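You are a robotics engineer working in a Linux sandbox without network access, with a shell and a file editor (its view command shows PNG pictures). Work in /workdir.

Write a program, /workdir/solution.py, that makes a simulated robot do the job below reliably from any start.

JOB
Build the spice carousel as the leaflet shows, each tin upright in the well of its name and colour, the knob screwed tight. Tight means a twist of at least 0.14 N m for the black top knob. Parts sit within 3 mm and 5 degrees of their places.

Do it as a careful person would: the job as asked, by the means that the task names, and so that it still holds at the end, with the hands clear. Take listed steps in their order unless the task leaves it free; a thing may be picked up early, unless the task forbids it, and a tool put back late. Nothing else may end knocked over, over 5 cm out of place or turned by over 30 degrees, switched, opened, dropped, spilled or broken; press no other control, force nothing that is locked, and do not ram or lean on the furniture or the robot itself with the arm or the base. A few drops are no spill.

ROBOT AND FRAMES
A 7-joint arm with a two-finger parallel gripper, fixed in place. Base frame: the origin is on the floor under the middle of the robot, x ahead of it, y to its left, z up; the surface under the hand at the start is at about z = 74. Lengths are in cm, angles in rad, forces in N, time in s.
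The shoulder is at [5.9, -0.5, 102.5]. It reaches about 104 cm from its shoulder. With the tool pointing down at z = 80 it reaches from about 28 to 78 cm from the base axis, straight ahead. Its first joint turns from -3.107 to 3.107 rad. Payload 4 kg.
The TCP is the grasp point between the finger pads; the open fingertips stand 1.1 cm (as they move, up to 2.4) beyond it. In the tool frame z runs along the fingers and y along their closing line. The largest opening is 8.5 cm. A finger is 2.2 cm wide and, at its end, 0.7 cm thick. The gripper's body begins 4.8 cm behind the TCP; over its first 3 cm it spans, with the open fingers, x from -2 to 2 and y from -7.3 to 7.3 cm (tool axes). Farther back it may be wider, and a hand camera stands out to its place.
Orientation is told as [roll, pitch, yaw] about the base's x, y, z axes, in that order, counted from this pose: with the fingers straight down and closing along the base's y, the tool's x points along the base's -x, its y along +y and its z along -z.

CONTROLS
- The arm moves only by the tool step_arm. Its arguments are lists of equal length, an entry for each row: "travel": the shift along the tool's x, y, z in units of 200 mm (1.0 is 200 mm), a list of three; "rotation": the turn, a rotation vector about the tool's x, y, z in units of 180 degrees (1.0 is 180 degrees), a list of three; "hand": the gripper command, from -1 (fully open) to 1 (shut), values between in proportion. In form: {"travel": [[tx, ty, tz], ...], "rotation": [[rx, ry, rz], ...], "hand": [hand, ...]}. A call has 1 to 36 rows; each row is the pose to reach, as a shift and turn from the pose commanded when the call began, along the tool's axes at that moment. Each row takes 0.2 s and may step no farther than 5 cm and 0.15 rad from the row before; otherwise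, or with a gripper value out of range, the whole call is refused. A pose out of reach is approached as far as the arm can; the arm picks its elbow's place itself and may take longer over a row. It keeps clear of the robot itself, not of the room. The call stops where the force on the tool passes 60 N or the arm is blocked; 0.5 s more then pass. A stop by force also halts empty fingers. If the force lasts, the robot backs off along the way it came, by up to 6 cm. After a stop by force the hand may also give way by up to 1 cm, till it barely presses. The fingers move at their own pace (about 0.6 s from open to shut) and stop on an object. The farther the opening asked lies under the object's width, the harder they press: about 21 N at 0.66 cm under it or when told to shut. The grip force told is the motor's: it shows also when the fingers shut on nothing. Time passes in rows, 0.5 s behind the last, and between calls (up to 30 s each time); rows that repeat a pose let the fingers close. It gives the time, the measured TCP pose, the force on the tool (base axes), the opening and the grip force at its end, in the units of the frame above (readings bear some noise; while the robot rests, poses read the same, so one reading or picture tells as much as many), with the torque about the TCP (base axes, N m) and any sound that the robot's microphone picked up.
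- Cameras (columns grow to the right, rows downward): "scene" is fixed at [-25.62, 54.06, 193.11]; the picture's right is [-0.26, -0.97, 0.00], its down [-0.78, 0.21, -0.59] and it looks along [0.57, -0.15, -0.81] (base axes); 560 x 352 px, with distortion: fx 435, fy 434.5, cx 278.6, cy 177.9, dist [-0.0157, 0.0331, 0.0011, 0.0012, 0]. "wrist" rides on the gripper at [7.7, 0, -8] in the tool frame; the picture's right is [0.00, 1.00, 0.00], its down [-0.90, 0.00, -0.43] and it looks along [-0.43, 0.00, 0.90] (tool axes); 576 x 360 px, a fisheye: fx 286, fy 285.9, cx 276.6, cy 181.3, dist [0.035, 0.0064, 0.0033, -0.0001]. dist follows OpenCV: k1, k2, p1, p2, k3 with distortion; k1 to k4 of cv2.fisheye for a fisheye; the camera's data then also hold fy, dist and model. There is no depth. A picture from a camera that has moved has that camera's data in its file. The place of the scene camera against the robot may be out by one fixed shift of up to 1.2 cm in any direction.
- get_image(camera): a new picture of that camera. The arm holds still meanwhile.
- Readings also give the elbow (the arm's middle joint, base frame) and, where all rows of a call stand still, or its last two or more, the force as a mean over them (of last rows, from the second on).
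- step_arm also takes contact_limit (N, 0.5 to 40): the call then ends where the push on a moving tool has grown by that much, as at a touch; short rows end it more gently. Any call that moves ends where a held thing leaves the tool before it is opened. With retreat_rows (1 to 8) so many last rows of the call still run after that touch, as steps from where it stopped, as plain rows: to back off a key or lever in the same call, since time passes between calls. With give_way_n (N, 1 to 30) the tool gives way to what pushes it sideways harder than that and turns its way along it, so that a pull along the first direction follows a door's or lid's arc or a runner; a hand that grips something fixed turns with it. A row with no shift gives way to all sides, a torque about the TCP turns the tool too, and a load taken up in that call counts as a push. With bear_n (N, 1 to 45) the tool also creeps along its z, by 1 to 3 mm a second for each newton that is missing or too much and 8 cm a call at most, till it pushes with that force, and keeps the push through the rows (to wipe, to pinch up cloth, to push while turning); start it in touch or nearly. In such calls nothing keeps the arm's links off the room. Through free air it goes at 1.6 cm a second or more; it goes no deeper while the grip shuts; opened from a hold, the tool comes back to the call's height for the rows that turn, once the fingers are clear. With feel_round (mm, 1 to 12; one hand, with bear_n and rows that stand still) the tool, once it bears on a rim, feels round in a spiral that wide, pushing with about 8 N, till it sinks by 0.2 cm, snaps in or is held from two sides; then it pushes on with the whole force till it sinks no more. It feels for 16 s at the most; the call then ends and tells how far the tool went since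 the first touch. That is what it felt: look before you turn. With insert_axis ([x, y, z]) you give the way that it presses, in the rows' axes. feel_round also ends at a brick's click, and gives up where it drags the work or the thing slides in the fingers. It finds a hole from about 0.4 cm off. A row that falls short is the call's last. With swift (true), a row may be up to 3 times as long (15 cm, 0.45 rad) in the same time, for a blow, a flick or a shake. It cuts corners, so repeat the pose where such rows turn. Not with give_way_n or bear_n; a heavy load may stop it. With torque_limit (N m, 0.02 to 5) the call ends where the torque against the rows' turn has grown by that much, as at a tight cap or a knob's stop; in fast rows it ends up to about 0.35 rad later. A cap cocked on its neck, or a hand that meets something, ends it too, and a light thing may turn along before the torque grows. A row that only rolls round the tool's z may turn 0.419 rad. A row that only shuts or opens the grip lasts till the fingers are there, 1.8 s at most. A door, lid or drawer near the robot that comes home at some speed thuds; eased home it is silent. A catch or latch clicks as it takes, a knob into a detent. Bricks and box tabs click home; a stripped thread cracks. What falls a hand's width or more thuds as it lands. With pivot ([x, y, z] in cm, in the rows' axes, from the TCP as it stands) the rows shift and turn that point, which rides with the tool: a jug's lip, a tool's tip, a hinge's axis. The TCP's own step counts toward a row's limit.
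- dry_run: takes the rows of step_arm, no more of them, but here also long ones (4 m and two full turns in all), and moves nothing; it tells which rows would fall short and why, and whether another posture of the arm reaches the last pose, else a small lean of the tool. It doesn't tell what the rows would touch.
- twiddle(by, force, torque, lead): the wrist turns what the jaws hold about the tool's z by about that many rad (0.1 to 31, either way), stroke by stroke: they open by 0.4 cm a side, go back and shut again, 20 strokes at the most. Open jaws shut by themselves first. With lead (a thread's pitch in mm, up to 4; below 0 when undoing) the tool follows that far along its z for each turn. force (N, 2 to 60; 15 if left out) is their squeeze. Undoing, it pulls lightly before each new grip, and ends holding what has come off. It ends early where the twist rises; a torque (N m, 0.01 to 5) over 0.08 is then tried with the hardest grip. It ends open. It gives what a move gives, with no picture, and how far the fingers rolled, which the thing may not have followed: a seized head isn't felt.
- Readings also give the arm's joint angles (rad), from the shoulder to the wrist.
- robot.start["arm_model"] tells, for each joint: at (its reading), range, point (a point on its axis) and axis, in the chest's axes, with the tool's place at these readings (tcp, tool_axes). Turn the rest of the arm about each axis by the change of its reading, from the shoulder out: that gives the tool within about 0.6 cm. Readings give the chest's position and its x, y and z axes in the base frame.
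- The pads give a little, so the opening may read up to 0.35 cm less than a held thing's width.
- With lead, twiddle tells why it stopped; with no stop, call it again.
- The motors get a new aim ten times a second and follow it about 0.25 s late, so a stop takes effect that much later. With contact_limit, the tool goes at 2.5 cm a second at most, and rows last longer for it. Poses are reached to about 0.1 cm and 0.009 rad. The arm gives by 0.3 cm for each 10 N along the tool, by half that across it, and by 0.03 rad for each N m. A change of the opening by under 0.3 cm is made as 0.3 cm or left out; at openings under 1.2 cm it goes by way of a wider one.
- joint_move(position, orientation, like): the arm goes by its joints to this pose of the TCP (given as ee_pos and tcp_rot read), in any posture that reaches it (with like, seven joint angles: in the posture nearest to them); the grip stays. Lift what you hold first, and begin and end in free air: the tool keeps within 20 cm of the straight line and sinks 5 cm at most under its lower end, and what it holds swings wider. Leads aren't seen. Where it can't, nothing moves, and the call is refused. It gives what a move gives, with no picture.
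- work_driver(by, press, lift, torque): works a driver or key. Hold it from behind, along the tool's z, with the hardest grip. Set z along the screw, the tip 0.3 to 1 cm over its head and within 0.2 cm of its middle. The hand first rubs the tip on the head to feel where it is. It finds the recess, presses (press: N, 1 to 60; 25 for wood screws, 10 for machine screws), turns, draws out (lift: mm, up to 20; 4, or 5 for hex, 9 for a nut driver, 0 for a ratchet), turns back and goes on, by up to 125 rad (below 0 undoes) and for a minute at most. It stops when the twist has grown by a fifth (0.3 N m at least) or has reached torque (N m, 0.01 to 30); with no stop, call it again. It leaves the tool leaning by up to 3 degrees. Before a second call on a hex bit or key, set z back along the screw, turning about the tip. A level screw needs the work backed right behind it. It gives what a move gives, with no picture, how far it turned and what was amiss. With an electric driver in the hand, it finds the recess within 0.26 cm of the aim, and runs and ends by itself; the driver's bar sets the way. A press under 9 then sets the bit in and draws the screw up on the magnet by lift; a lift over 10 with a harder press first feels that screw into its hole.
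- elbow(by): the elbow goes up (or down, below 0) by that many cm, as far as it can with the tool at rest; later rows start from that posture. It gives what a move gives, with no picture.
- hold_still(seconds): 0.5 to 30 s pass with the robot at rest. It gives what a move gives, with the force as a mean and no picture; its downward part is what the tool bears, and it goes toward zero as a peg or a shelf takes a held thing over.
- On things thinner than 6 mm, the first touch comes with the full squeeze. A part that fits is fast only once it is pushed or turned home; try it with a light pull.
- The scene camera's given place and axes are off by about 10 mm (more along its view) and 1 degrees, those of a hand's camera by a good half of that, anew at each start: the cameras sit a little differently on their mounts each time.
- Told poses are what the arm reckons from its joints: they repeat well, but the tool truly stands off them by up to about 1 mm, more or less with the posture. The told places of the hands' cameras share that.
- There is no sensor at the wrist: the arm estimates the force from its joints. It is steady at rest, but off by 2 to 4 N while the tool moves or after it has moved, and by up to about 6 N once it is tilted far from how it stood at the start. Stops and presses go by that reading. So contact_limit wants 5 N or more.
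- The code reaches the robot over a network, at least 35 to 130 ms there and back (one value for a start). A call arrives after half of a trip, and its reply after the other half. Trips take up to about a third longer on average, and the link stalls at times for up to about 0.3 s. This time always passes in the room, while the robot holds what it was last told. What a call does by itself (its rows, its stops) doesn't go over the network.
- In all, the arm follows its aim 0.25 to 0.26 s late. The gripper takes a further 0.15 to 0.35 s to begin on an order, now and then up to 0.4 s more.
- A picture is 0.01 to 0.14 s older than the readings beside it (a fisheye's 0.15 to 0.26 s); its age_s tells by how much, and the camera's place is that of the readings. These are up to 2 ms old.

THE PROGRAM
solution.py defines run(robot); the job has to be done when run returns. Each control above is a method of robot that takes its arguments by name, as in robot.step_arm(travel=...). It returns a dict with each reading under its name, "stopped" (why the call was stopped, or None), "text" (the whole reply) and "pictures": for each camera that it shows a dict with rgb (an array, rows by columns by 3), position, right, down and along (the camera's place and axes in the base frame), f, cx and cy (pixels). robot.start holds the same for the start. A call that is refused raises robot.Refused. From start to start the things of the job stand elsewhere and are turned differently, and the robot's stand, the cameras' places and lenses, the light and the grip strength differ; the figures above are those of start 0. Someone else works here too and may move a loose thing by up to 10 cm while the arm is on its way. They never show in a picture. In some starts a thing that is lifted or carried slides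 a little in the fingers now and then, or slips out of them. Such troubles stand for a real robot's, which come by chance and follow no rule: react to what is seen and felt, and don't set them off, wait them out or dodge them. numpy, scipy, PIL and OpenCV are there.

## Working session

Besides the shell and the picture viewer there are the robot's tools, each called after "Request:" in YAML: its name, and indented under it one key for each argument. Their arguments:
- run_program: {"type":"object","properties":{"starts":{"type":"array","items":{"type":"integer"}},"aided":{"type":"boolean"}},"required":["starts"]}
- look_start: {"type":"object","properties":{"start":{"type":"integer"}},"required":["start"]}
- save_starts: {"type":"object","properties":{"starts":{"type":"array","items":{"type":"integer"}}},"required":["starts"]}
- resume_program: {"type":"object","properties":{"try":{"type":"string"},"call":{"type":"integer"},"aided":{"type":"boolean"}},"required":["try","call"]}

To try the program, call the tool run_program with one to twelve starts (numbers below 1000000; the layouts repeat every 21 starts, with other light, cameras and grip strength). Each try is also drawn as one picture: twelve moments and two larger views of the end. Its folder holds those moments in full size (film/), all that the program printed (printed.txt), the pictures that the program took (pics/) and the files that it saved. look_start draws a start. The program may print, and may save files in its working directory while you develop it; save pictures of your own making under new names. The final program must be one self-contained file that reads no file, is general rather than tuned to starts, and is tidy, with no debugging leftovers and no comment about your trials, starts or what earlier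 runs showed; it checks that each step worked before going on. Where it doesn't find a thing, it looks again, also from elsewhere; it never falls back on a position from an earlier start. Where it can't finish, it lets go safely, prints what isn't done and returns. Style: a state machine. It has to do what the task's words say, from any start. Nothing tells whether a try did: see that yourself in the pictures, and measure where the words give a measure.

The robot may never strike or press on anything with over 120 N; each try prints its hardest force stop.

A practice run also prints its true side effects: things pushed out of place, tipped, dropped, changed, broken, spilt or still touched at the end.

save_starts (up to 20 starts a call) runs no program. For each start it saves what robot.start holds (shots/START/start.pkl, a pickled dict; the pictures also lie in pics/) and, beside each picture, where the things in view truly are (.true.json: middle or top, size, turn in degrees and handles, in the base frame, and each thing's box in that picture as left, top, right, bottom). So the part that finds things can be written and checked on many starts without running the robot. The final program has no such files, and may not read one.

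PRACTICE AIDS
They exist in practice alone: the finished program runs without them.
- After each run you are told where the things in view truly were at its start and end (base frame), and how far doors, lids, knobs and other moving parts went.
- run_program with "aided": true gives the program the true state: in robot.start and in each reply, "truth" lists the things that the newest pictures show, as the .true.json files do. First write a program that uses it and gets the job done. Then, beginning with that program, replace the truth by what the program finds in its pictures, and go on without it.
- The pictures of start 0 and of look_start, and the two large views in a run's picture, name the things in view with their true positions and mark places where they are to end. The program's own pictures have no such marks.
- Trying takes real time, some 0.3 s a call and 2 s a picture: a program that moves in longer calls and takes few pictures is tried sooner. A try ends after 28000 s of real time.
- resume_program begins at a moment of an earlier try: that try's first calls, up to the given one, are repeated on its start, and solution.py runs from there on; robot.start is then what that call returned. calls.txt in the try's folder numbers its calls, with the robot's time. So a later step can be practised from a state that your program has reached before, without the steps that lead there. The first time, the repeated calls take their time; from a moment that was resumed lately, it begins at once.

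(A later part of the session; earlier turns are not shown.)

```bash
cd /workdir; cat src/g_job.py
```

```text
# ---------------------------------------------------------------- the job

# Where the survey looks: along and across the bench, from the foot.
SURVEY = ((20, 5), (42, 10), (42, -15), (20, -17), (0, -17), (-20, -17), (-42, -15), (-42, 10),
          (-20, 5))
SURVEY_HEIGHT = 40.0
MOUNTS = np.outer((0, 2, -2), np.eye(6)[2])     # guesses: the camera's place is least sure along its view
PATIENCE = 7            # setbacks with one part before the job is given up


class Job:
    """The state machine. Each state is a method that returns the next state.

    find_foot -> calibrate -> survey -> choose -> (haul_foot) -> reach -> grasp -> carry
    -> set_down | (peek) -> aim -> thread | seat_tin | screw_knob -> tighten
    -> confirm -> (inspect) -> choose ... -> withdraw
    A state that raises Trouble leads to recover, and from there to carry or to survey.
    """

    def __init__(self, robot):
        self.robot = robot
        self.arm = Arm(robot)
        self.bench = Bench()
        self.pilot = Pilot(self.arm, self.bench)
        self.mount = np.zeros(6)
        self.views = []             # pictures that the next survey uses as well
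        self.errand = self.haul = None
        self.gripping = False
        self.doubts = []            # places where there was trouble, until they are looked over
        self.screwed = 0.0          # how far the knob has gone down its thread
        self.setbacks = Counter()

    # ---- looking

    def look(self, between_fingers=False):
        """A picture from where the hand is. The fingers are left out, except round a small part."""
        self.arm.follow([self.arm.aim])
        picture = Picture(self.robot.get_image(camera="wrist")["pictures"]["wrist"], self.mount)
        if not between_fingers:
            picture.hide_fingers(self.arm.opening)
        return picture

    def look_down(self, target, height=SURVEY_HEIGHT, turn=0.0):
        """A picture from above a place; after each setback it is taken from somewhere else."""
        count = sum(self.setbacks.values())
        q = self.pilot.viewpoint(target + 4 * min(count, 1) * heading(2.4 * count), height, turn)
        if self.bench.plan:
            self.pilot.travel(q)
        elif self.arm.swing(q):
            raise Trouble("stopped on the way to a view")
        return self.look()

    def look_at_carousel(self):
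        return [self.look_down(self.bench.foot + 6 * heading(turn), SURVEY_HEIGHT + 6)
                for turn in (0, 2.1, 4.2)]

    def sight(self, part, slack, least=0.4):
        """Corrects a part's pose by a look from where the hand is, and gives the picture."""
        picture = self.look(between_fingers=part.kind != "turntable")
        spins = (-0.15, 0.15, -0.3, 0.3) if part.kind == "turntable" else ()
        fit = best_fit([picture], lambda shift: part.moved(shift).outline(),
                       starts_round(np.zeros(3), slack) + [spin * UP for spin in spins])
        print("  sight", part.name, fit.pose.round(2), fit.agreeing, fit.due)  # DEV
        if fit.share < least:
            self.bench.refuted.append(copy(part))
            raise Trouble(f"the {part.name} is not where it should be")
        part.put(part.moved(fit.pose))
        return picture

    # ---- the part in the hand

    def holding(self):
        return self.gripping and self.arm.opening > self.errand.part.shape.radius

    def held(self):
        """The part in the hand, where it is now."""
        if not self.holding():
            raise Trouble(f"the {self.errand.part.name} has slipped out")
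        return self.errand.hold.held(self.errand.part, self.arm.position, self.arm.axes)

    def gap(self):
        """How high the part in the hand is over its target."""
        return self.held().place[2] - self.errand.target.place[2]

    def lower(self, gap, step, limit):
        """Lowers the part to a height over its target; tells whether it met something."""
        return self.arm.rise(gap - self.gap(), step, contact_limit=limit)

    def check_hold(self, picture):
        """Measures how the part sits in the fingers, and allows for it if it has slid or spun."""
        held, hold, axes = self.held(), self.errand.hold, self.arm.axes

        def shifted(aside, rise, spin):
            return replace(held, place=held.place + aside * axes[:, 1] + rise * UP,
                           axes=held.axes @ about_z(spin))

        spins = (0, -0.15, 0.15, -0.3, 0.3, -0.45, 0.45) if held.kind == "turntable" else (0,)
        fit = best_fit([picture], lambda shift: shifted(*shift).outline(),
                       product((0,), (0, -0.4, -0.8, -1.2, -1.6), spins), spans=(0.25, 0.12))
        print("  hold", held.name, fit.pose.round(2), fit.agreeing, fit.due)  # DEV
        if fit.share < 0.36:
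            return False
        aside, rise, spin = fit.pose
        seen = shifted(np.clip(aside, -0.15, 0.15), rise if rise < -0.35 else 0, spin)
        hold.base, hold.axes = (seen.place - self.arm.position) @ axes, axes.T @ seen.axes
        self.errand.target.axes = self.errand.leave.axes @ hold.axes
        return True

    def check_carousel(self, picture, part):
        """Corrects the carousel's pose by a picture; False if the hand and the part hide too much."""
        bench = self.bench
        table, _ = bench.top_tier()
        picture.hide_fingers(self.arm.opening)
        picture = picture.without(part.bodies(0.15))
        fit = bench.fit_carousel([picture])
        print("  carousel", (fit.pose - bench.carousel_pose()).round(2), fit.agreeing, fit.due)  # DEV
        if fit.due < (40 if table else 20):
            return False
        if fit.share < (0.25 if table else 0.6):
            raise Trouble("the carousel is not where it was")
        bench.move_carousel(fit.pose)
        if part.kind == "tin":
            gaps = well_gaps([picture], fit.pose, table.name, table.place[2])
            print("  wells", gaps.round(2))  # DEV
            if gaps[0] > gaps.min() + 0.1:
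                raise Trouble("the turntable has spun")
        return True

    def let_go(self):
        """Leaves the part at its target and takes the hand straight up."""
        errand = self.errand
        errand.part.put(errand.target)
        if errand.target.fitted:
            errand.part.place = at_height(self.held().place, errand.target.place[2])
        self.gripping = False
        self.arm.set_opening(2 * errand.part.shape.radius + SLACK)
        self.arm.rise(max(errand.leave.rise, 5))

    # ---- states that find things

    def find_foot(self):
        arm = self.arm
        arm.glide(at_height(arm.position, max(arm.position[2], TABLE + 36)))
        ahead = arm.azimuth(self.robot.start["ee_pos"])
        for aside in (0, -0.5, 0.5, -1.0, 1.0, -1.6, 1.6):
            target = at_height(arm.shoulder + 46 * heading(ahead + aside), TABLE)
            picture, feet = self.look_down(target, 54), []
            for mount in MOUNTS:
                picture.remount(mount)
                feet += find_feet(picture, target, 50)
            if feet:
                self.bench.foot = at_height(max(feet, key=lambda foot: foot[1])[0], TABLE)
                return self.calibrate
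        raise Trouble("the foot is not in sight")

    def calibrate(self):
        """Finds out how the camera truly sits on the hand, and where the large things are."""
        bench = self.bench
        pictures = [self.look_down(bench.foot, turn=turn) for turn in (2.1, -2.1, 0.0)]
        fit = max((calibrate(pictures, bench.foot[:2], mount) for mount in MOUNTS),
                  key=lambda trial: trial.share)
        print("calibrated", round(fit.share, 2), fit.pose[:6].round(3), fit.pose[6:12].round(2))  # DEV
        if fit.share < 0.7:
            raise Trouble("the foot and the turntables do not show alike in all views")
        self.mount, bench.foot = fit.pose[:6], at_height(fit.pose[6:], TABLE)
        for picture in pictures:
            picture.remount(self.mount)
            picture.hide_fingers(self.arm.opening)
        poses = fit.pose[12:].reshape(2, 3)
        matches = {(name, k): match_wells(pictures, poses[k], name) for name in WELLS for k in (0, 1)}
        pale = min((0, 1), key=lambda k: matches["pale", k][0] + matches["dark", 1 - k][0])
        for name, k in (("pale", pale), ("dark", 1 - pale)):
            table = bench.parts[name]
            table.place, table.axes = at_height(poses[k], TABLE), about_z(matches[name, k][1])
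        print("  matches", np.round([m[0] for m in matches.values()], 2))  # DEV
        bench.locate_leaflet(pictures, bearing(poses[1 - pale] - poses[pale]))
        self.views = pictures
        return self.survey

    def survey(self):
        """Looks the whole bench over; after trouble also the carousel and the places in doubt."""
        bench, pictures = self.bench, list(self.views)
        pictures += [self.look_down(place) for place in self.doubts]
        along = bench.leaflet[2]
        pictures += [self.look_down(bench.foot + about_z(along) @ [u, v, 0]) for u, v in SURVEY]
        bench.locate_leaflet(pictures, along)
        if self.doubts:
            pictures += self.look_at_carousel()
            for table in (bench.parts[name] for name in WELLS if not bench.parts[name].fitted):
                bench.locate_turntable(pictures, table)
            bench.locate_carousel(pictures)
        bench.locate(pictures, self.doubts)
        self.views, self.doubts = [], []
        missing = [part.name for part in bench.parts.values() if part.place is None]
        print("  survey", missing, [(p.name, p.place, p.axes[:, 2]) for p in bench.known() if not p.upright or p in bench.pending()])  # DEV
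        if missing and self.setbacks["bench"] < 2:
            raise Trouble(f"not found: {', '.join(missing)}")
        if not bench.plan:
            bench.map_out(pictures)
        return self.choose

    def inspect(self):
        """Checks from above that the wells of the top tier are all filled."""
        self.errand = None
        self.bench.locate_carousel(self.look_at_carousel())
        if any(part.kind == "tin" for part in self.bench.pending()):
            raise Trouble("a well is empty")
        return self.choose

    # ---- states that move parts

    def choose(self):
        """Plans the next errand of the leaflet's first unfinished step."""
        self.errand, parts = None, self.bench.pending()
        if not parts:
            return self.withdraw
        if self.doubts:
            return self.survey
        if (apart(self.bench.foot, self.arm.shoulder) > FARTHEST and not self.bench.top_tier()[0]
                and self.setbacks["bench"] < 3):
            self.haul = self.pilot.haul()
            if self.haul:
                return self.haul_foot
        self.errand = self.pilot.errand([part for part in parts if part.place is not None])
        if self.errand is None:
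            raise Trouble(f"the {parts[0].name} is out of sight or out of reach")
        return self.reach

    def haul_foot(self):
        """Slides a foot that stands too far away to where the hand gets at every well."""
        arm, haul = self.arm, self.haul
        opening = 2 * haul.part.shape.radius + SLACK
        arm.set_opening(opening)
        self.pilot.travel(haul.take.above, haul.hold.hand_on(haul.part, haul.take.rise))
        if not arm.glide(*haul.hold.hand_on(haul.part), step=1.0, contact_limit=7):
            arm.set_opening(0)
            print("  post", arm.opening)  # DEV
            if abs(arm.opening - 2 * POST_RADIUS) < 0.35:
                arm.glide(*haul.hold.hand_on(haul.target), step=0.4, contact_limit=25)
            arm.set_opening(opening)
        arm.rise(haul.hold.hand_on(haul.target, haul.leave.rise)[0][2] - arm.position[2])
        self.bench.move_carousel(haul.target.place)
        self.bench.locate_carousel(self.look_at_carousel())
        print("  hauled", haul.target.place, self.bench.foot)  # DEV
        if apart(self.bench.foot, haul.target.place) > 1:
            raise Trouble("the foot has not come along")
        return self.choose

    def reach(self):
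        """Brings the open fingers to just above the height of the tins, over the part."""
        part, hold = self.errand.part, self.errand.hold
        self.arm.set_opening(2 * part.shape.radius + PLAY)
        self.pilot.travel(self.errand.take.above, hold.hand_on(part, HOVER))
        self.arm.glide(*hold.hand_on(part, 6.7 - part.shape.tips * part.upright), step=1.5)
        self.sight(part, 0.4)
        return self.grasp

    def grasp(self):
        arm, part, hold = self.arm, self.errand.part, self.errand.hold
        position, axes = hold.hand_on(part)
        arm.glide(at_height(position, arm.aim[0][2]), axes)
        if arm.glide(position, axes, step=1.0, contact_limit=7):
            raise Trouble("the hand met something on the way down")
        self.sight(part, 0.2)
        position, axes = hold.hand_on(part)
        if apart(position, arm.position) > 0.15:
            arm.glide(position, axes)
        hold.base = (part.place - arm.position) @ arm.axes * [1, 0, 1]
        arm.set_opening(0)
        if abs(arm.opening - 2 * part.shape.radius + 0.05) > 0.35:
            raise Trouble("the grip missed")
        self.gripping = True
        if part.kind == "knob" and apart(part.place, self.bench.foot) < 1:
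            return self.screw_knob
        if arm.rise(HOVER):
            raise Trouble(f"stopped in lifting: {arm.reading['stopped']}")
        return self.carry

    def carry(self):
        """Brings the part to just over its target, and has a look at both."""
        errand = self.errand
        part, target, hold, leave = errand.part, errand.target, errand.hold, errand.leave
        self.pilot.travel(leave.above, hold.hand_on(target, leave.rise), (part, hold))
        picture = self.look(between_fingers=part.kind != "turntable")
        square = self.check_hold(picture)
        if not target.fitted:
            return self.set_down
        if not square and self.setbacks[part.name] < 2:
            raise Trouble(f"the {part.name} sits askew in the fingers")
        in_sight = self.check_carousel(picture, self.held())
        return self.aim if in_sight or part.kind == "turntable" else self.peek

    def peek(self):
        """Draws back to see the carousel, which the part in the hand hides from right above."""
        arm, errand = self.arm, self.errand
        (position, axes), load = arm.aim, (errand.part, errand.hold)
        for back, turn in product((9, 6), (0, 0.7, -0.7)):
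            aside = position - back * heading(bearing(axes[:, 0]) + turn)
            q = arm.posture(aside, axes, np.sign(errand.leave.above[5]))
            if q is not None and self.pilot.route(errand.leave.above, q, arm.opening, load):
                self.pilot.travel(q, (aside, axes), load)
                picture, held = self.look(), self.held()
                self.pilot.travel(errand.leave.above, (position, axes), load)
                if self.check_carousel(picture, held):
                    break
        return self.aim

    def aim(self):
        errand = self.errand
        errand.target.place = self.bench.goal(errand.part).place
        self.arm.glide(*errand.hold.hand_on(errand.target, errand.leave.rise - 0.5))
        return {"tin": self.seat_tin, "knob": self.screw_knob}.get(errand.part.kind, self.thread)

    def set_down(self):
        self.lower(-0.6, 1.0, 6)
        print("  set", round(self.gap(), 2))  # DEV
        if self.gap() > 1.5:
            self.doubts = [self.arm.position]
        self.let_go()
        return self.choose

    def thread(self):
        """Lowers a bored part over the post and down to its seat."""
        if self.lower(POST_TOP - 1.8 - self.errand.target.place[2], 0.3, 6) and self.holding():
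            self.arm.feel_for_hole()
            if self.held().place[2] > POST_TOP - 0.4:
                raise Trouble("the bore did not find the post")
        if self.gap() > 0.3:
            self.lower(-1.2, 0.6, 9)
        print("  seated", round(self.gap(), 2))  # DEV
        if not -0.85 < self.gap() < 1.2:
            raise Trouble(f"the {self.errand.part.name} did not come to rest on its seat")
        self.let_go()
        return self.confirm

    def seat_tin(self):
        if not self.lower(2.0, 1.0, 7):
            self.lower(-0.7, 0.3, 6)
        print("  seated", round(self.gap(), 2))  # DEV
        if 0.45 < self.gap() < 1.8:
            self.arm.feel_for_hole()
            print("  felt", round(self.gap(), 2))  # DEV
        if self.gap() > 0.65:
            raise Trouble("the tin did not go into its well")
        self.let_go()
        return self.confirm

    def screw_knob(self):
        """Starts the knob on its thread, tries it with a pull, and only then screws it tight."""
        arm = self.arm
        self.lower(0.0, 0.3, 6)
        arm.feel_for_hole()
        arm.roll(1.5, torque_limit=2 * TIGHT)
        gap = self.gap()
        arm.rise(2.0, 0.15, contact_limit=8)
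        print("  caught", round(gap, 2), round(self.gap(), 2))  # DEV
        if self.gap() > gap + 0.5 or gap > THREAD_LENGTH + 0.8:
            arm.roll(-1.5)
            raise Trouble("the knob did not catch the thread")
        arm.rise(-0.15)
        self.errand.part.place = at_height(self.held().place, SEATS["knob"])
        self.gripping = False
        return self.tighten

    def tighten(self):
        """Turns the knob until the twist stands at once, on a fresh grip, at the torque asked for."""
        arm = self.arm
        for _ in range(8):
            arm.note(self.robot.twiddle(by=25, force=20, torque=TIGHT, lead=10 * THREAD_PITCH))
            self.screwed += arm.reading["fingers rolled"] / (2 * np.pi) * THREAD_PITCH
            if "torque" in (arm.reading["stopped"] or "") and arm.reading["fingers rolled"] < 0.5:
                break
        else:
            raise Trouble("the knob does not come tight")
        print("  knob left", round(THREAD_LENGTH - self.screwed, 2))  # DEV
        if self.screwed < THREAD_LENGTH - 0.25:
            raise Trouble("the knob has jammed short of its seat")
        arm.set_opening(2 * SHAPES["knob"].radius + PLAY)
        arm.rise(5)
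        return self.confirm

    def confirm(self):
        """Checks that the part has stayed in its place, now that the hand has left it."""
        bench, part = self.bench, self.errand.part
        left = part.place
        picture = self.sight(part, 0.3, least=0.3)
        if part.kind != "turntable" and not self.check_carousel(picture, part):
            raise Trouble("the carousel is hidden")
        print("  off", (part.place - left).round(2), (part.place - bench.goal(part).place).round(2))  # DEV
        if apart(part.place, left if part.kind == "turntable" else bench.goal(part).place) > 0.6:
            raise Trouble(f"the {part.name} has not stayed in its place")
        part.fitted = True
        pose = bench.carousel_pose()
        if part.kind != "tin":
            pose[:2] = (left + part.place)[:2] / 2
        bench.move_carousel(pose)
        self.setbacks["bench"] = 0
        tier_done = part.kind == "tin" and bench.pending()[0].kind != "tin"
        return self.inspect if tier_done or part.kind == "knob" else self.choose

    # ---- states that deal with trouble

    def recover(self):
        """Gets the hand clear. A part that is still held is tried once more, then put back."""
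        arm, errand = self.arm, self.errand
        arm.follow([arm.aim] * 3)       # fingers that have lost their part shut meanwhile
        self.pilot.mishaps.append(arm.aim)
        if self.holding():
            near = apart(self.held().place, errand.target.place) < 3
            arm.rise(max(errand.leave.rise - self.gap(), 0) if near else 3)
            if self.setbacks[errand.part.name] % 2 == 0:
                errand.target, errand.leave = copy(errand.part), errand.take
                self.doubts = [errand.part.place]
            return self.carry
        if errand:
            arm.set_opening(max(arm.opening, 2 * errand.part.shape.radius) + SLACK)
        self.doubts = [errand.part.place if errand else arm.position]
        self.errand, self.gripping = None, False
        near_post = self.bench.foot is not None and apart(arm.position, self.bench.foot) < 15
        arm.rise(max((POST_TOP + 8 if near_post else TABLE + 14) - arm.position[2], 0))
        return self.find_foot if self.bench.leaflet is None else self.survey

    def withdraw(self):
        """Sets down what is still held, takes the hand clear and tells what is not done."""
        arm = self.arm
        if self.holding():
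            arm.rise(TABLE - self.held().lowest - 0.5, 1.0, contact_limit=6)
            arm.set_opening(arm.opening + SLACK)
        arm.rise(max(POST_TOP + 10 - arm.position[2], 0))
        undone = [name for step in STEPS for name in step if not self.bench.parts[name].fitted]
        print(f"Not done: {', '.join(undone)} not fitted." if undone else "Done: the carousel is built.")

    def run(self, state):
        while state:
            try:
                state = state()
            except Exception as trouble:    # a refused call or a fit that fails is a setback, too
                print(f"Trouble in {state.__name__}: {trouble}.")
                if not isinstance(trouble, Trouble): print("CRASH", _tb.format_exc()[-900:])  # DEV
                subject = self.errand.part.name if self.errand else "bench"
                self.setbacks[subject] += 1
                if state == self.withdraw:
                    return
                state = self.recover if self.setbacks[subject] < PATIENCE else self.withdraw


def run(robot):
    job = Job(robot)
    job.run(job.find_foot)
```

```bash
cd /workdir; cat src/a_base.py src/b_arm.py
```

```text
"""Builds the spice carousel in the leaflet's order. Lengths are in cm, angles in rad."""
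from collections import Counter
from copy import copy
from dataclasses import dataclass, field, replace
from itertools import product

import cv2
import numpy as np
from scipy import ndimage
from scipy.optimize import least_squares, linear_sum_assignment, minimize
from scipy.spatial.transform import Rotation

# ---------------------------------------------------------------- the kit

TABLE = 74.0
UP = np.array([0.0, 0.0, 1.0])
FOOT_RADIUS, FOOT_TOP = 7.9, TABLE + 2.5
POST_RADIUS, POST_TOP, BORE_RADIUS = 0.5, TABLE + 20.6, 0.56
PLATE_RADIUS, PLATE_HEIGHT = 8.69, 1.65
WELL_CIRCLE, WELL_RADIUS, WELL_FLOOR = 5.8, 2.03, 0.5
LEAFLET_SIZE = np.array([42.4, 15.0, 26.5])     # its width, and how far it leans back and rises
THREAD_PITCH, THREAD_LENGTH = 0.15, 0.9
TIGHT = 0.3     # N m: well over the 0.14 asked for, since the wrist only estimates the twist

# Which part of a circle shows as a clean edge from above.
NEAR_SIDE, FAR_SIDE, ALL_ROUND = 1, -1, 0


@dataclass(frozen=True)
class Shape:
    radius: float       # of the cylinder that the fingers take
    height: float
    tips: float         # height of the fingertips over the part's base in a grasp
    contact: float      # height of the middle of the contact
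    face: tuple         # the radii between which its top shows its colour
    edges: tuple        # radius, height and side of each circular edge; the first outlines the top


def tube(radius, height):
    return ((radius, height - 0.02, FAR_SIDE), (radius, 0.02, NEAR_SIDE),
            (BORE_RADIUS, height, ALL_ROUND))


SHAPES = {
    "tin": Shape(2.0, 5.5, 3.4, 4.8, (1.0, 1.6), ((1.97, 5.42, FAR_SIDE), (1.96, 0.08, NEAR_SIDE))),
    "ring": Shape(2.0, 1.0, 0.15, 0.7, (0.9, 1.6), tube(1.99, 1.0)),
    "sleeve": Shape(1.2, 5.7, 3.3, 4.7, (0.75, 1.05), tube(1.2, 5.7)),
    "knob": Shape(1.7, 3.2, 1.5, 2.5, (0.2, 1.1), ((1.68, 2.77, ALL_ROUND), (1.29, 3.2, ALL_ROUND))),
    "collar": Shape(1.2, 2.0, 0.4, 1.4, (0.7, 1.05), tube(1.2, 2.0)),
    "turntable": Shape(1.25, 3.6, 1.85, 2.9, (0.75, 1.05), ((PLATE_RADIUS, PLATE_HEIGHT, FAR_SIDE),)),
}

# The parts that can fall over, as heights and radii.
PROFILES = {
    "tin": ((0, 2.0), (5.5, 2.0)), "sleeve": ((0, 1.2), (5.7, 1.2)), "collar": ((0, 1.2), (2.0, 1.2)),
    "knob": ((0, 1.0), (1.3, 1.0), (1.7, 1.7), (2.77, 1.7), (3.2, 1.29)),
}

# The wells of each turntable, clockwise as seen from above.
WELLS = {
    "pale": ("caraway", "mace", "nutmeg", "fennel", "turmeric", "chilli"),
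    "dark": ("mustard", "nigella", "garlic", "cardamom", "ginger", "sumac"),
}

TINS = WELLS["pale"] + WELLS["dark"]

# What goes on the post, from the foot up, and the leaflet's order of work.
STACK = {"first ring": "ring", "pale": "turntable", "sleeve": "sleeve", "second ring": "ring",
         "dark": "turntable", "collar": "collar", "knob": "knob"}
KINDS = {**STACK, **dict.fromkeys(TINS, "tin")}
SEATS = dict(zip(STACK, np.cumsum([FOOT_TOP] + [SHAPES[k].height for k in STACK.values()])))
SEATS["knob"] = POST_TOP - THREAD_LENGTH
STEPS = (("first ring",), ("pale",), WELLS["pale"], ("sleeve",), ("second ring",),
         ("dark",), WELLS["dark"], ("collar",), ("knob",))

# The tint of each part's top against that of the bench round it.
TINTS = {
    "caraway": (-0.64, 0.85, -0.29), "mace": (0.35, -0.47, -0.16), "nutmeg": (0.08, 0.06, -0.36),
    "fennel": (-0.8, -0.19, -0.38), "turmeric": (-0.07, -0.86, 0.05), "chilli": (0.87, 0.25, -0.45),
    "mustard": (-0.23, 0.36, 0.07), "nigella": (-0.2, 0.34, -0.8), "garlic": (-0.21, 0.32, 0.48),
    "cardamom": (-1.05, 0.36, -0.23), "ginger": (0.18, 0.45, 0.29), "sumac": (0.13, 1.0, -0.21),
    "first ring": (-0.21, 0.32, 0.48), "second ring": (-0.21, 0.32, 0.48),
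    "sleeve": (-0.2, 0.3, -0.12), "collar": (0.02, -0.5, -0.52), "knob": (-0.21, 0.35, -0.88),
    "foot": (-0.2, 0.31, 0.38),
}


class Trouble(Exception):
    """A step did not go as planned; the state machine decides what to try next."""


def wrap(angle):
    return (angle + np.pi) % (2 * np.pi) - np.pi


def heading(angle):
    angle = np.asarray(angle, float)
    return np.stack([np.cos(angle), np.sin(angle), np.zeros_like(angle)], -1)


def bearing(vector):
    return np.arctan2(vector[1], vector[0])


def apart(a, b):
    return float(np.hypot(a[0] - b[0], a[1] - b[1]))


def at_height(point, z):
    return np.array([point[0], point[1], z], float)


def about_z(angle):
    c, s = np.cos(angle), np.sin(angle)
    return np.array([[c, -s, 0], [s, c, 0], [0, 0, 1.0]])


def about_y(angle):
    c, s = np.cos(angle), np.sin(angle)
    return np.array([[c, 0, s], [0, 1.0, 0], [-s, 0, c]])


def off_segment(points, start, end):
    span = end - start
    share = np.clip((points - start) @ span / (span @ span + 1e-9), 0, 1)
    return np.linalg.norm(points - start - share[:, None] * span, axis=1)


def turn_between(a, b):
    """Rotation vector, in the axes of a, that takes a to b."""
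    return Rotation.from_matrix(a.T @ b).as_rotvec()


# ---------------------------------------------------------------- the arm

AT_REST = np.diag([-1.0, 1.0, -1.0])
FULL_OPENING = 8.5
PAD_HALF_WIDTH = 1.1
CAMERA_PLACE = np.array([7.7, 0.0, -8.0])
CAMERA_TILT = np.radians(25.5)
LEFTMOST = 1.6      # the first joint turns no farther, because of the mast on the robot's stand


def hand_axes(yaw, lean):
    """Tool axes with level jaws. The camera's side faces yaw; with lean over 0 it is on top."""
    return about_z(yaw) @ about_y(-lean) @ np.diag([1.0, -1.0, -1.0])


def fingertip(opening):
    """How far the fingertips stand beyond the TCP; the fingers swing on parallel links."""
    return np.sqrt(5.7 ** 2 - (opening / 2 - 0.5) ** 2) - 3.2


class Arm:
    """Readings, kinematics and plain moves."""

    def __init__(self, robot):
        self.robot = robot
        self.command = -1.0
        self.note(robot.start)
        model = robot.start["arm_model"]
        joints = np.array(model["point"]) + robot.start["chest position"]
        tcp = np.array(model["tcp"]) + robot.start["chest position"]
        self.shoulder = at_height(joints[0], joints[1, 2])
        self.upper_arm = np.linalg.norm(joints[3] - joints[1])
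        self.forearm = np.linalg.norm(joints[5] - joints[3])
        self.hand_length = np.linalg.norm(tcp - joints[5])
        self.limits = np.array(model["range"]) + [0.15, -0.15]
        self.limits[0, 1] = LEFTMOST

    @property
    def position(self):
        return np.array(self.reading["ee_pos"], float)

    @property
    def axes(self):
        return Rotation.from_euler("xyz", self.reading["tcp_rot"]).as_matrix() @ AT_REST

    @property
    def opening(self):
        return self.reading["finger_gap"]

    @property
    def joints(self):
        return np.array(self.reading["joint angles"], float)

    def azimuth(self, point):
        return bearing(np.asarray(point)[:2] - self.shoulder[:2])

    def posture(self, position, axes, side=1):
        """Joint angles with the elbow upright and the wrist bent to a side; None near a limit."""
        a, b = self.upper_arm, self.forearm
        wrist = position - self.hand_length * axes[:, 2] - self.shoulder
        span = np.linalg.norm(wrist)
        bend = (span ** 2 - a * a - b * b) / (2 * a * b)
        if not -1 < bend < np.cos(0.3):
            return None
        q1, q4 = bearing(wrist), np.arccos(bend)
        q2 = np.arccos(wrist[2] / span) - np.arctan2(b * np.sin(q4), a + b * bend)
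        rest = (about_z(q1) @ about_y(q2 + q4)).T @ axes @ np.diag([-1.0, -1.0, 1.0])
        q5, q6 = -bearing(rest[:2, 2]), np.arccos(np.clip(rest[2, 2], -1, 1))
        q7 = -np.arctan2(rest[2, 1], -rest[2, 0])
        if side < 0:
            q5, q6, q7 = wrap(q5 + np.pi), -q6, wrap(q7 + np.pi)
        q = np.array([q1, q2, 0.0, q4, q5, q6, q7])
        within = np.all(q > self.limits[:, 0]) and np.all(q < self.limits[:, 1])
        return q if within and abs(q6) > 0.25 else None

    def pose_at(self, q):
        """TCP, tool axes and elbow at the given joint angles."""
        axes = about_z(q[0]) @ about_y(q[1])
        elbow = self.shoulder + self.upper_arm * axes[:, 2]
        axes = axes @ about_z(-q[2]) @ about_y(q[3])
        wrist = elbow + self.forearm * axes[:, 2]
        axes = axes @ about_z(-q[4]) @ about_y(q[5]) @ about_z(np.pi - q[6])
        return wrist + self.hand_length * axes[:, 2], axes, elbow

    def note(self, reading, aim=None):
        """Takes in a reply and tells why it stopped. Rows count from the pose last commanded."""
        self.reading = reading
        reached = (aim and np.linalg.norm(aim[0] - self.position) < 0.16
                   and np.linalg.norm(turn_between(aim[1], self.axes)) < 0.013)
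        self.aim = aim if reached else (self.position, self.axes)
        return reading["stopped"]

    def follow(self, poses, **options):
        """Runs through the poses as rows; tells whether the arm was stopped on the way."""
        origin, axes = self.aim
        return self.note(self.robot.step_arm(
            travel=[(axes.T @ (p - origin) / 20).tolist() for p, _ in poses],
            rotation=[(turn_between(axes, a) / np.pi).tolist() for _, a in poses],
            hand=[self.command] * len(poses), **options), poses[-1])

    def glide(self, position, axes=None, step=3.0, **options):
        """A straight move; tells whether the arm was stopped on the way."""
        origin, start = self.aim
        turn = np.zeros(3) if axes is None else turn_between(start, axes)
        rows = max(np.linalg.norm(position - origin) / step, np.linalg.norm(turn) / 0.12, 1)
        rows = min(int(np.ceil(rows)), 35)
        shares = list(np.arange(1, rows + 1) / rows) + [1.0]
        return self.follow([(origin + (position - origin) * share,
                             start @ Rotation.from_rotvec(turn * share).as_matrix())
                            for share in shares], **options)

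    def rise(self, height, step=1.5, **options):
        return self.glide(self.aim[0] + height * UP, step=step, **options)

    def swing(self, q, pose=None, start=None):
        """A move by the joints; tells whether it was stopped. The robot would choose its own way
        where this one bends far, so such a move goes in halves, as does one that is refused."""
        start = self.joints if start is None else start
        position, axes = pose or self.pose_at(q)[:2]
        angles = Rotation.from_matrix(axes @ AT_REST.T).as_euler("xyz")
        path = np.array([self.pose_at(via)[0] for via in np.linspace(start, q, 9)])
        bend = np.linalg.norm(path - np.linspace(path[0], path[-1], 9), axis=1).max()
        sag = min(path[0, 2], path[-1, 2]) - path[:, 2].min()
        if bend < 9 and sag < 2.5:
            try:
                return self.note(self.robot.joint_move(
                    position=position.tolist(), orientation=angles.tolist(), like=q.tolist()),
                    (position, axes))
            except self.robot.Refused:
                if np.abs(q - start).max() < 0.3:
                    return self.glide(position, axes, contact_limit=10)
        middle = (start + q) / 2
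        return self.swing(middle, None, start) or self.swing(q, pose, middle)

    def set_opening(self, opening):
        self.command = float(np.clip(1 - 2 * opening / FULL_OPENING, -1, 1))
        self.follow([self.aim] * 2)

    def feel_for_hole(self):
        """Bears down lightly and feels round until what the hand holds sinks in."""
        self.follow([self.aim] * 3, bear_n=8, feel_round=5, insert_axis=(-self.axes[2]).tolist())

    def roll(self, angle, **options):
        """Turns the hand about its own axis; over 0 is the way that tightens a screw."""
        position, axes = self.aim
        return self.glide(position, axes @ about_z(angle), **options)
```

```bash
cd /workdir; cat src/f_plan.py
```

```text
# ---------------------------------------------------------------- planning moves

HOVER = 8.0             # the hand comes down on a part from this height, and lifts it as far
PLAY, SLACK = 1.4, 0.8  # by which the jaws open wider than the part to take it, and to let it go
BODY_RADIUS, BODY_START, WRIST_RADIUS = 3.8, 10.2, 5.0
BOX_MARGINS = np.array([0.0, 0.0, 0.2, 0.2, 0.2, 0.2, 0.2, 0.2, 0.3, 0.4, 0.4, 0.6])
AMPLE, SCANT = 0.35, 0.1        # room beyond those margins
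CARRYING_TILT = 0.3
FARTHEST = 64.5         # from the shoulder to a post whose far wells and top the hand still gets at
JOINT_LEVERS = np.array([50, 40, 20, 30, 15, 15, 8])    # about how far the hand goes for each rad

# Leans of the hand against a part, the best first: to reach far, to reach round something there,
# to let the post pass by the palm, to stand a fallen part up, and to lay it down another way.
REACHING = np.radians([0, 10, 20, 30, 40, 50, 60])
STRETCHING = np.radians([50, 60, 65, 70])
THREADING = np.radians([0, 30, 35, 50, 55, -35, -40])
RIGHTING = np.radians([60, 50, 70, 40, 20])
LAYING = np.radians([90, 110, 130, 140, 150])


@dataclass
class Hold:
    """How a part sits in the hand: its base and its axes, both in tool axes."""
    base: np.ndarray
    axes: np.ndarray

    @classmethod
    def touching(cls, shape, lean, height, behind, aside=0.0):
        """The pads touch at a height on the part, so far behind their ends and off their middle."""
        axes = hand_axes(0, lean).T
        contact = np.array([aside, 0.0, fingertip(2 * shape.radius) - behind])
        return cls(contact - height * axes[:, 2], axes)

    @classmethod
    def standing(cls, shape, lean):
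        """The part's axis passes through the pads, on their middle line where that can be."""
        s, c = abs(np.sin(lean)), np.cos(lean)
        rise = shape.contact - shape.tips
        behind = max((rise - PAD_HALF_WIDTH * s) / c, 0.35 if s < 0.7 else 0.7)
        aside = ((rise - behind * c) / s - PAD_HALF_WIDTH) * np.sign(lean) if lean else 0.0
        return cls.touching(shape, lean, shape.contact, behind, aside)

    @classmethod
    def ferrying(cls, shape):
        """The holds that serve to move a standing part about; the last take it by its very top."""
        top = replace(shape, tips=max(shape.tips, shape.height - 1.3),
                      contact=max(shape.contact, shape.height - 0.5))
        return ([cls.standing(shape, lean) for lean in REACHING]
                + [cls.standing(top, lean) for lean in STRETCHING])

    @classmethod
    def fallen(cls, shape, lean):
        return cls.touching(shape, lean, 0.72 * shape.height, 0.45 * shape.radius)

    def hand_on(self, part, rise=0.0):
        """The pose of the hand that holds the part like this, or of one that is so much higher."""
        axes = part.axes @ self.axes.T
        return part.place - axes @ self.base + rise * UP, axes

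    def held(self, part, position, axes):
        """The part as it is in a hand at this pose."""
        return replace(part, place=position + axes @ self.base, axes=axes @ self.axes)


@dataclass
class Way:
    """How the hand comes straight down on a place, from a posture rise above it."""
    axes: np.ndarray
    above: np.ndarray
    rise: float
    room: float
    mishaps: int        # how often there was trouble with the hand about like this

    @property
    def merit(self):
        strain = abs(self.above[4]) + abs(self.above[6]) + 4 * max(0.6 - abs(self.above[5]), 0)
        return min(self.room, 0.8) + 0.2 * min(self.room, 2.0) - 0.08 * strain - 0.3 * self.mishaps


@dataclass
class Errand:
    """A plan to take a part and to leave it as target shows: fitted, or on the bench."""
    part: Part
    target: Part
    hold: Hold
    take: Way
    leave: Way


class Pilot:
    """Chooses poses and paths that keep the arm clear of the things on the bench."""

    def __init__(self, arm, bench):
        self.arm, self.bench = arm, bench
        self.mishaps = []       # poses of the hand in which there was trouble

    def room(self, q, opening, points, pose=None):
        """The least distance from hand and forearm to the points and to the bench top."""
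        position, axes, elbow = self.arm.pose_at(q)
        position, axes = pose or (position, axes)
        body, wrist = (position - back * axes[:, 2] for back in (BODY_START, self.arm.hand_length))
        boxes, upward = hand_boxes(opening), axes[2] * [1, -np.sign(axes[2, 1]), 1]
        heights = position[2] + (boxes * upward).min(1).sum(1) - TABLE - BOX_MARGINS
        rooms = [3 * heights[:2].min(), heights[2:].min(), body[2] - TABLE - BODY_RADIUS,
                 wrist[2] - TABLE - WRIST_RADIUS,
                 off_segment(points, wrist + 6 * axes[:, 2], wrist).min() - WRIST_RADIUS - 0.5,
                 off_segment(points, wrist, elbow).min() - WRIST_RADIUS - 1.5]
        local = (points - position) @ axes
        local[:, 1] = np.abs(local[:, 1])
        local = local[(np.abs(local - [2, 0, -11]) < [11, 11, 17]).all(1)]
        off_body = np.hypot(np.maximum(np.hypot(local[:, 0], local[:, 1]) - BODY_RADIUS, 0),
                            np.maximum(local[:, 2] + BODY_START, 0)) - 0.3
        outside = np.maximum(np.maximum(boxes[:, 0] - local[:, None], local[:, None] - boxes[:, 1]), 0)
        off_boxes = np.linalg.norm(outside, axis=2) - BOX_MARGINS
        return min(*rooms, off_body.min(initial=3), off_boxes.min(initial=3))

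    # ---- errands

    def ways(self, part, hold, least):
        """The ways to take or leave the part where it is, with so much room and a view of it."""
        rise, opening = HOVER, 2 * part.shape.radius + (SLACK if part.fitted else PLAY)
        if part.fitted:
            rise = 7.2 if part.kind == "tin" else POST_TOP + 2.0 - part.place[2]
        points, ways = self.bench.solid(without=part.name), []
        for yaw in np.radians(np.arange(-180, 180, 7.5 if least > SCANT else 2.5)):
            position, axes = hold.hand_on(replace(part, axes=part.axes @ about_z(yaw)))
            if axes[2, 2] > -0.3 or abs(axes[2, 1]) > 0.4:
                continue
            eye = position + axes @ CAMERA_PLACE
            if not part.fitted and off_segment(points, eye, part.middle + UP).min() < 0.9:
                continue
            for side in (1, -1) if axes[2, 2] > -0.999 else (1,):
                line = [self.arm.posture(position + z * UP, axes, side) for z in (0, rise / 2, rise)]
                if any(q is None for q in line) or np.abs(np.diff(line, axis=0)).max() > 0.55:
                    continue
                room = self.room(line[0], opening, points, (position, axes))
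                if room > least and all(self.room(q, opening, points) > least for q in line[1:]):
                    mishaps = sum(apart(position, at) < 3 and axes[:, 0] @ turned[:, 0] > 0.7
                                  for at, turned in self.mishaps)
                    ways.append(Way(axes, line[-1], rise, room, mishaps))
        return ways

    def errands(self, part, targets, holds, least):
        """Plans to take the part with one of these holds and to leave it as one of the targets."""
        def cost(take, leave):
            effort = 0.05 * np.abs(take.above - leave.above).sum()
            if part.kind == "turntable":    # a well right behind the post is hard to get at
                spin = bearing(leave.axes @ take.axes.T @ part.axes[:, 0])
                effort += 0.1 * np.cos(6 * (spin - self.arm.azimuth(self.bench.foot)))
            return effort - take.merit - leave.merit

        for hold in holds:
            takes = self.ways(part, hold, least)
            for target in targets if takes else ():
                pairs = sorted(product(takes, self.ways(target, hold, least)), key=lambda pair: cost(*pair))
                for take, leave in pairs[:3] + pairs[3::len(pairs) // 5 + 1]:
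                    grip = replace(hold, axes=take.axes.T @ part.axes)
                    if self.route(take.above, leave.above, 2 * part.shape.radius, (part, grip)):
                        yield Errand(part, replace(target, axes=leave.axes @ grip.axes), grip, take, leave)

    def free_places(self, part):
        """The part as it would stand at open places within easy reach, the best first."""
        bench = self.bench
        cells = bench.plan.xy[::4, ::4][bench.margins[::4, ::4] > part.width + 4]
        rated = [(bench.free_radius(xy, part.name) - part.width, xy) for xy in cells
                 if 36 < apart(xy, self.arm.shoulder) < 68 and apart(xy, part.place) > 3]
        rated.sort(key=lambda r: 0.05 * apart(r[1], part.place) - min(r[0], 6))
        places = []
        for gap, xy in rated:
            if gap > 1.5 and all(apart(xy, other) > 5 for other in places):
                places.append(at_height(xy, TABLE))
        return [Part(part.name, place) for place in places[:12]]

    def fitting_errands(self, part, least):
        """Plans to fit the part, or else to bring it a step nearer to that."""
        shape, goal = part.shape, self.bench.goal(part)
        leans = {"tin": REACHING[:4], "knob": REACHING[:1]}.get(part.kind, THREADING)
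        holds = [Hold.standing(shape, lean) for lean in leans]
        if part.upright:
            yield from self.errands(part, [goal], holds, least)
        final = next((hold for hold in holds if self.ways(goal, hold, least)), None)
        places = [place for place in self.free_places(part) if final and self.ways(place, final, AMPLE)]
        if part.upright:
            yield from self.errands(part, places, Hold.ferrying(shape), least)
        else:
            righting = [Hold.fallen(shape, lean) for lean in RIGHTING]
            yield from self.errands(part, places, righting, least)
            lying = [Part.lying(part.name, *place.place[:2], angle)
                     for place in places[:4] for angle in np.arange(8) * np.pi / 4]
            lying = [target for target in lying if self.ways(target, righting[0], AMPLE)]
            yield from self.errands(part, lying, [Hold.fallen(shape, a) for a in LAYING], least)

    def clearing_errands(self, part, least):
        """Plans to move a neighbour away from the part, the nearest first."""
        def gap(other):
            return part.distance(at_height(other.middle, part.middle[2])) - other.width

        for other in sorted(self.bench.known(without=part.name), key=gap):
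            if other.upright and not other.fitted and gap(other) < 8:
                places = [place for place in self.free_places(other) if gap(place) > 8]
                yield from self.errands(other, places, Hold.ferrying(other.shape), least)

    def errand(self, parts):
        """The simplest roomy plan for the first of these parts that has one, or None."""
        return next((errand for plans in (self.fitting_errands, self.clearing_errands)
                     for part in parts for least in (AMPLE, SCANT)
                     for errand in plans(part, least)), None)

    def foot_places(self):
        """Places nearer to the arm to which the foot can slide without a touch, the best first."""
        bench, shoulder, rated = self.bench, self.arm.shoulder, []
        for xy in bench.plan.xy[bench.margins > PLATE_RADIUS + 2]:
            if apart(xy, bench.foot) < 14 and apart(xy, shoulder) < apart(bench.foot, shoulder) - 1.5:
                line = np.linspace(bench.foot, at_height(xy, TABLE), 8)
                gaps = np.min([part.distance(line + (part.middle[2] - TABLE) * UP)
                               - (PLATE_RADIUS if part.kind in ("tin", "sleeve") else FOOT_RADIUS)
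                               for part in bench.known() if not part.fitted], axis=0)
                if gaps.min() > 0 and gaps[-1] > 0.6:
                    excess = max(apart(xy, shoulder) - FARTHEST + 1, 0)
                    rated.append((apart(xy, bench.foot) + 4 * excess - 2 * min(gaps[-1], 2), line[-1]))
        return [place for _, place in sorted(rated, key=lambda r: r[0])]

    def haul(self):
        """A plan to take the post low down, as if it were a collar, and slide the foot nearer."""
        for place, lean in product(self.foot_places()[:3], THREADING):
            hold, moved = Hold.standing(SHAPES["collar"], lean), copy(self.bench)
            moved.foot = place
            start, end = (Part("collar", at_height(foot, FOOT_TOP + 1.5), fitted=True)
                          for foot in (self.bench.foot, place))
            pairs = [(take, leave) for take, leave in product(
                self.ways(start, hold, AMPLE), Pilot(self.arm, moved).ways(end, hold, AMPLE))
                if np.allclose(take.axes, leave.axes) and np.abs(take.above - leave.above).max() < 0.6]
            if pairs:
                take, leave = max(pairs, key=lambda pair: pair[0].merit + pair[1].merit)
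                return Errand(start, end, replace(hold, axes=take.axes.T), take, leave)
        return None

    # ---- paths

    def viewpoint(self, target, height, turn=0.0):
        """A posture from which the camera sees a place from as nearly straight above as can be."""
        azimuth = min(self.arm.azimuth(target), LEFTMOST - 0.05)
        target = self.arm.shoulder + apart(target, self.arm.shoulder) * heading(azimuth)
        for back in sorted(np.arange(-30, 61, 3), key=abs):
            slant = np.arctan2(back, height) * np.cos(turn)
            axes = hand_axes(azimuth + turn, CAMERA_TILT + slant - (0.3 if turn else 0.1))
            eye = at_height(target, TABLE + height) - back * heading(azimuth)
            position = eye - axes @ CAMERA_PLACE
            q = self.arm.posture(position, axes)
            if q is not None and abs(q[4]) < 2 and apart(position, self.arm.shoulder) > 28:
                return q
        raise Trouble("no view of a place on the bench")

    def raised(self, q, height):
        """The posture with the TCP at this height or more, the hand turned alike where it can be."""
        position, axes, _ = self.arm.pose_at(q)
        if position[2] > height - 1:
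            return q
        for inward in (0, 3, 6, 10):
            point = at_height(position, height) - inward * heading(self.arm.azimuth(position))
            lifted = self.arm.posture(point, axes, np.sign(q[5]))
            if lifted is not None and np.abs(lifted - q).max() < 1:
                return lifted
        return q - np.eye(7)[1] * (height - position[2]) / apart(position, self.arm.shoulder)

    def clearance(self, q, opening, points, load):
        """The room that arm and load leave in a posture; none if the load is tilted much."""
        position, axes, _ = self.arm.pose_at(q)
        room = min(self.room(q, opening, points), position[2] - TABLE - 4)
        if not load:
            return room
        part, hold = load
        held = hold.held(part, position, axes)
        if part.upright and held.axes[2, 2] < np.cos(CARRYING_TILT):
            return -9.0
        return min(room, held.distance(points).min(), held.lowest - TABLE)

    def route(self, start, end, opening, load=None, wanted=2.0):
        """The postures of the lowest path that leaves the room wanted, or None."""
        points, verdicts = self.bench.solid(without=load and load[0].name), {}
        ends = [(self.arm.pose_at(q)[0], max(self.clearance(q, opening, points, load), 0.2))
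                for q in (start, end)]

        def roomy(q):
            position = self.arm.pose_at(q)[0]
            needed = min(wanted, *(room + 0.1 * np.linalg.norm(position - at) for at, room in ends))
            return self.clearance(q, opening, points, load) > max(needed - 0.3, 0.05)

        def clear(a, b):
            if (*a, *b) not in verdicts:
                shares = np.linspace(0, 1, int(np.abs(b - a) @ JOINT_LEVERS / 2) + 2)[1:]
                verdicts[(*a, *b)] = all(roomy(a + (b - a) * share)
                                         for first in range(5) for share in shares[first::5])
            return verdicts[(*a, *b)]

        for height in np.arange(min(at[2] for at, _ in ends), TABLE + 55, 3.0):
            first, last = self.raised(start, height), self.raised(end, height)
            for path in ([start, last, end], [start, first, end], [start, first, last, end]):
                legs = [(a, b) for a, b in zip(path, path[1:]) if a is not b]
                if all(clear(*leg) for leg in legs):
                    return [b for _, b in legs]
        return None

    def travel(self, q, pose=None, load=None):
        """Goes to a posture through free air; load is the part in the hand, with its hold."""
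        leg = self.arm.joints, q, self.arm.opening, load
        path = self.route(*leg) or self.route(*leg, wanted=0.6)
        if not path:
            raise Trouble("no free path")
        for via in path:
            if self.arm.swing(via, pose if via is q else None):
                raise Trouble(f"stopped on the way: {self.arm.reading['stopped']}")
```

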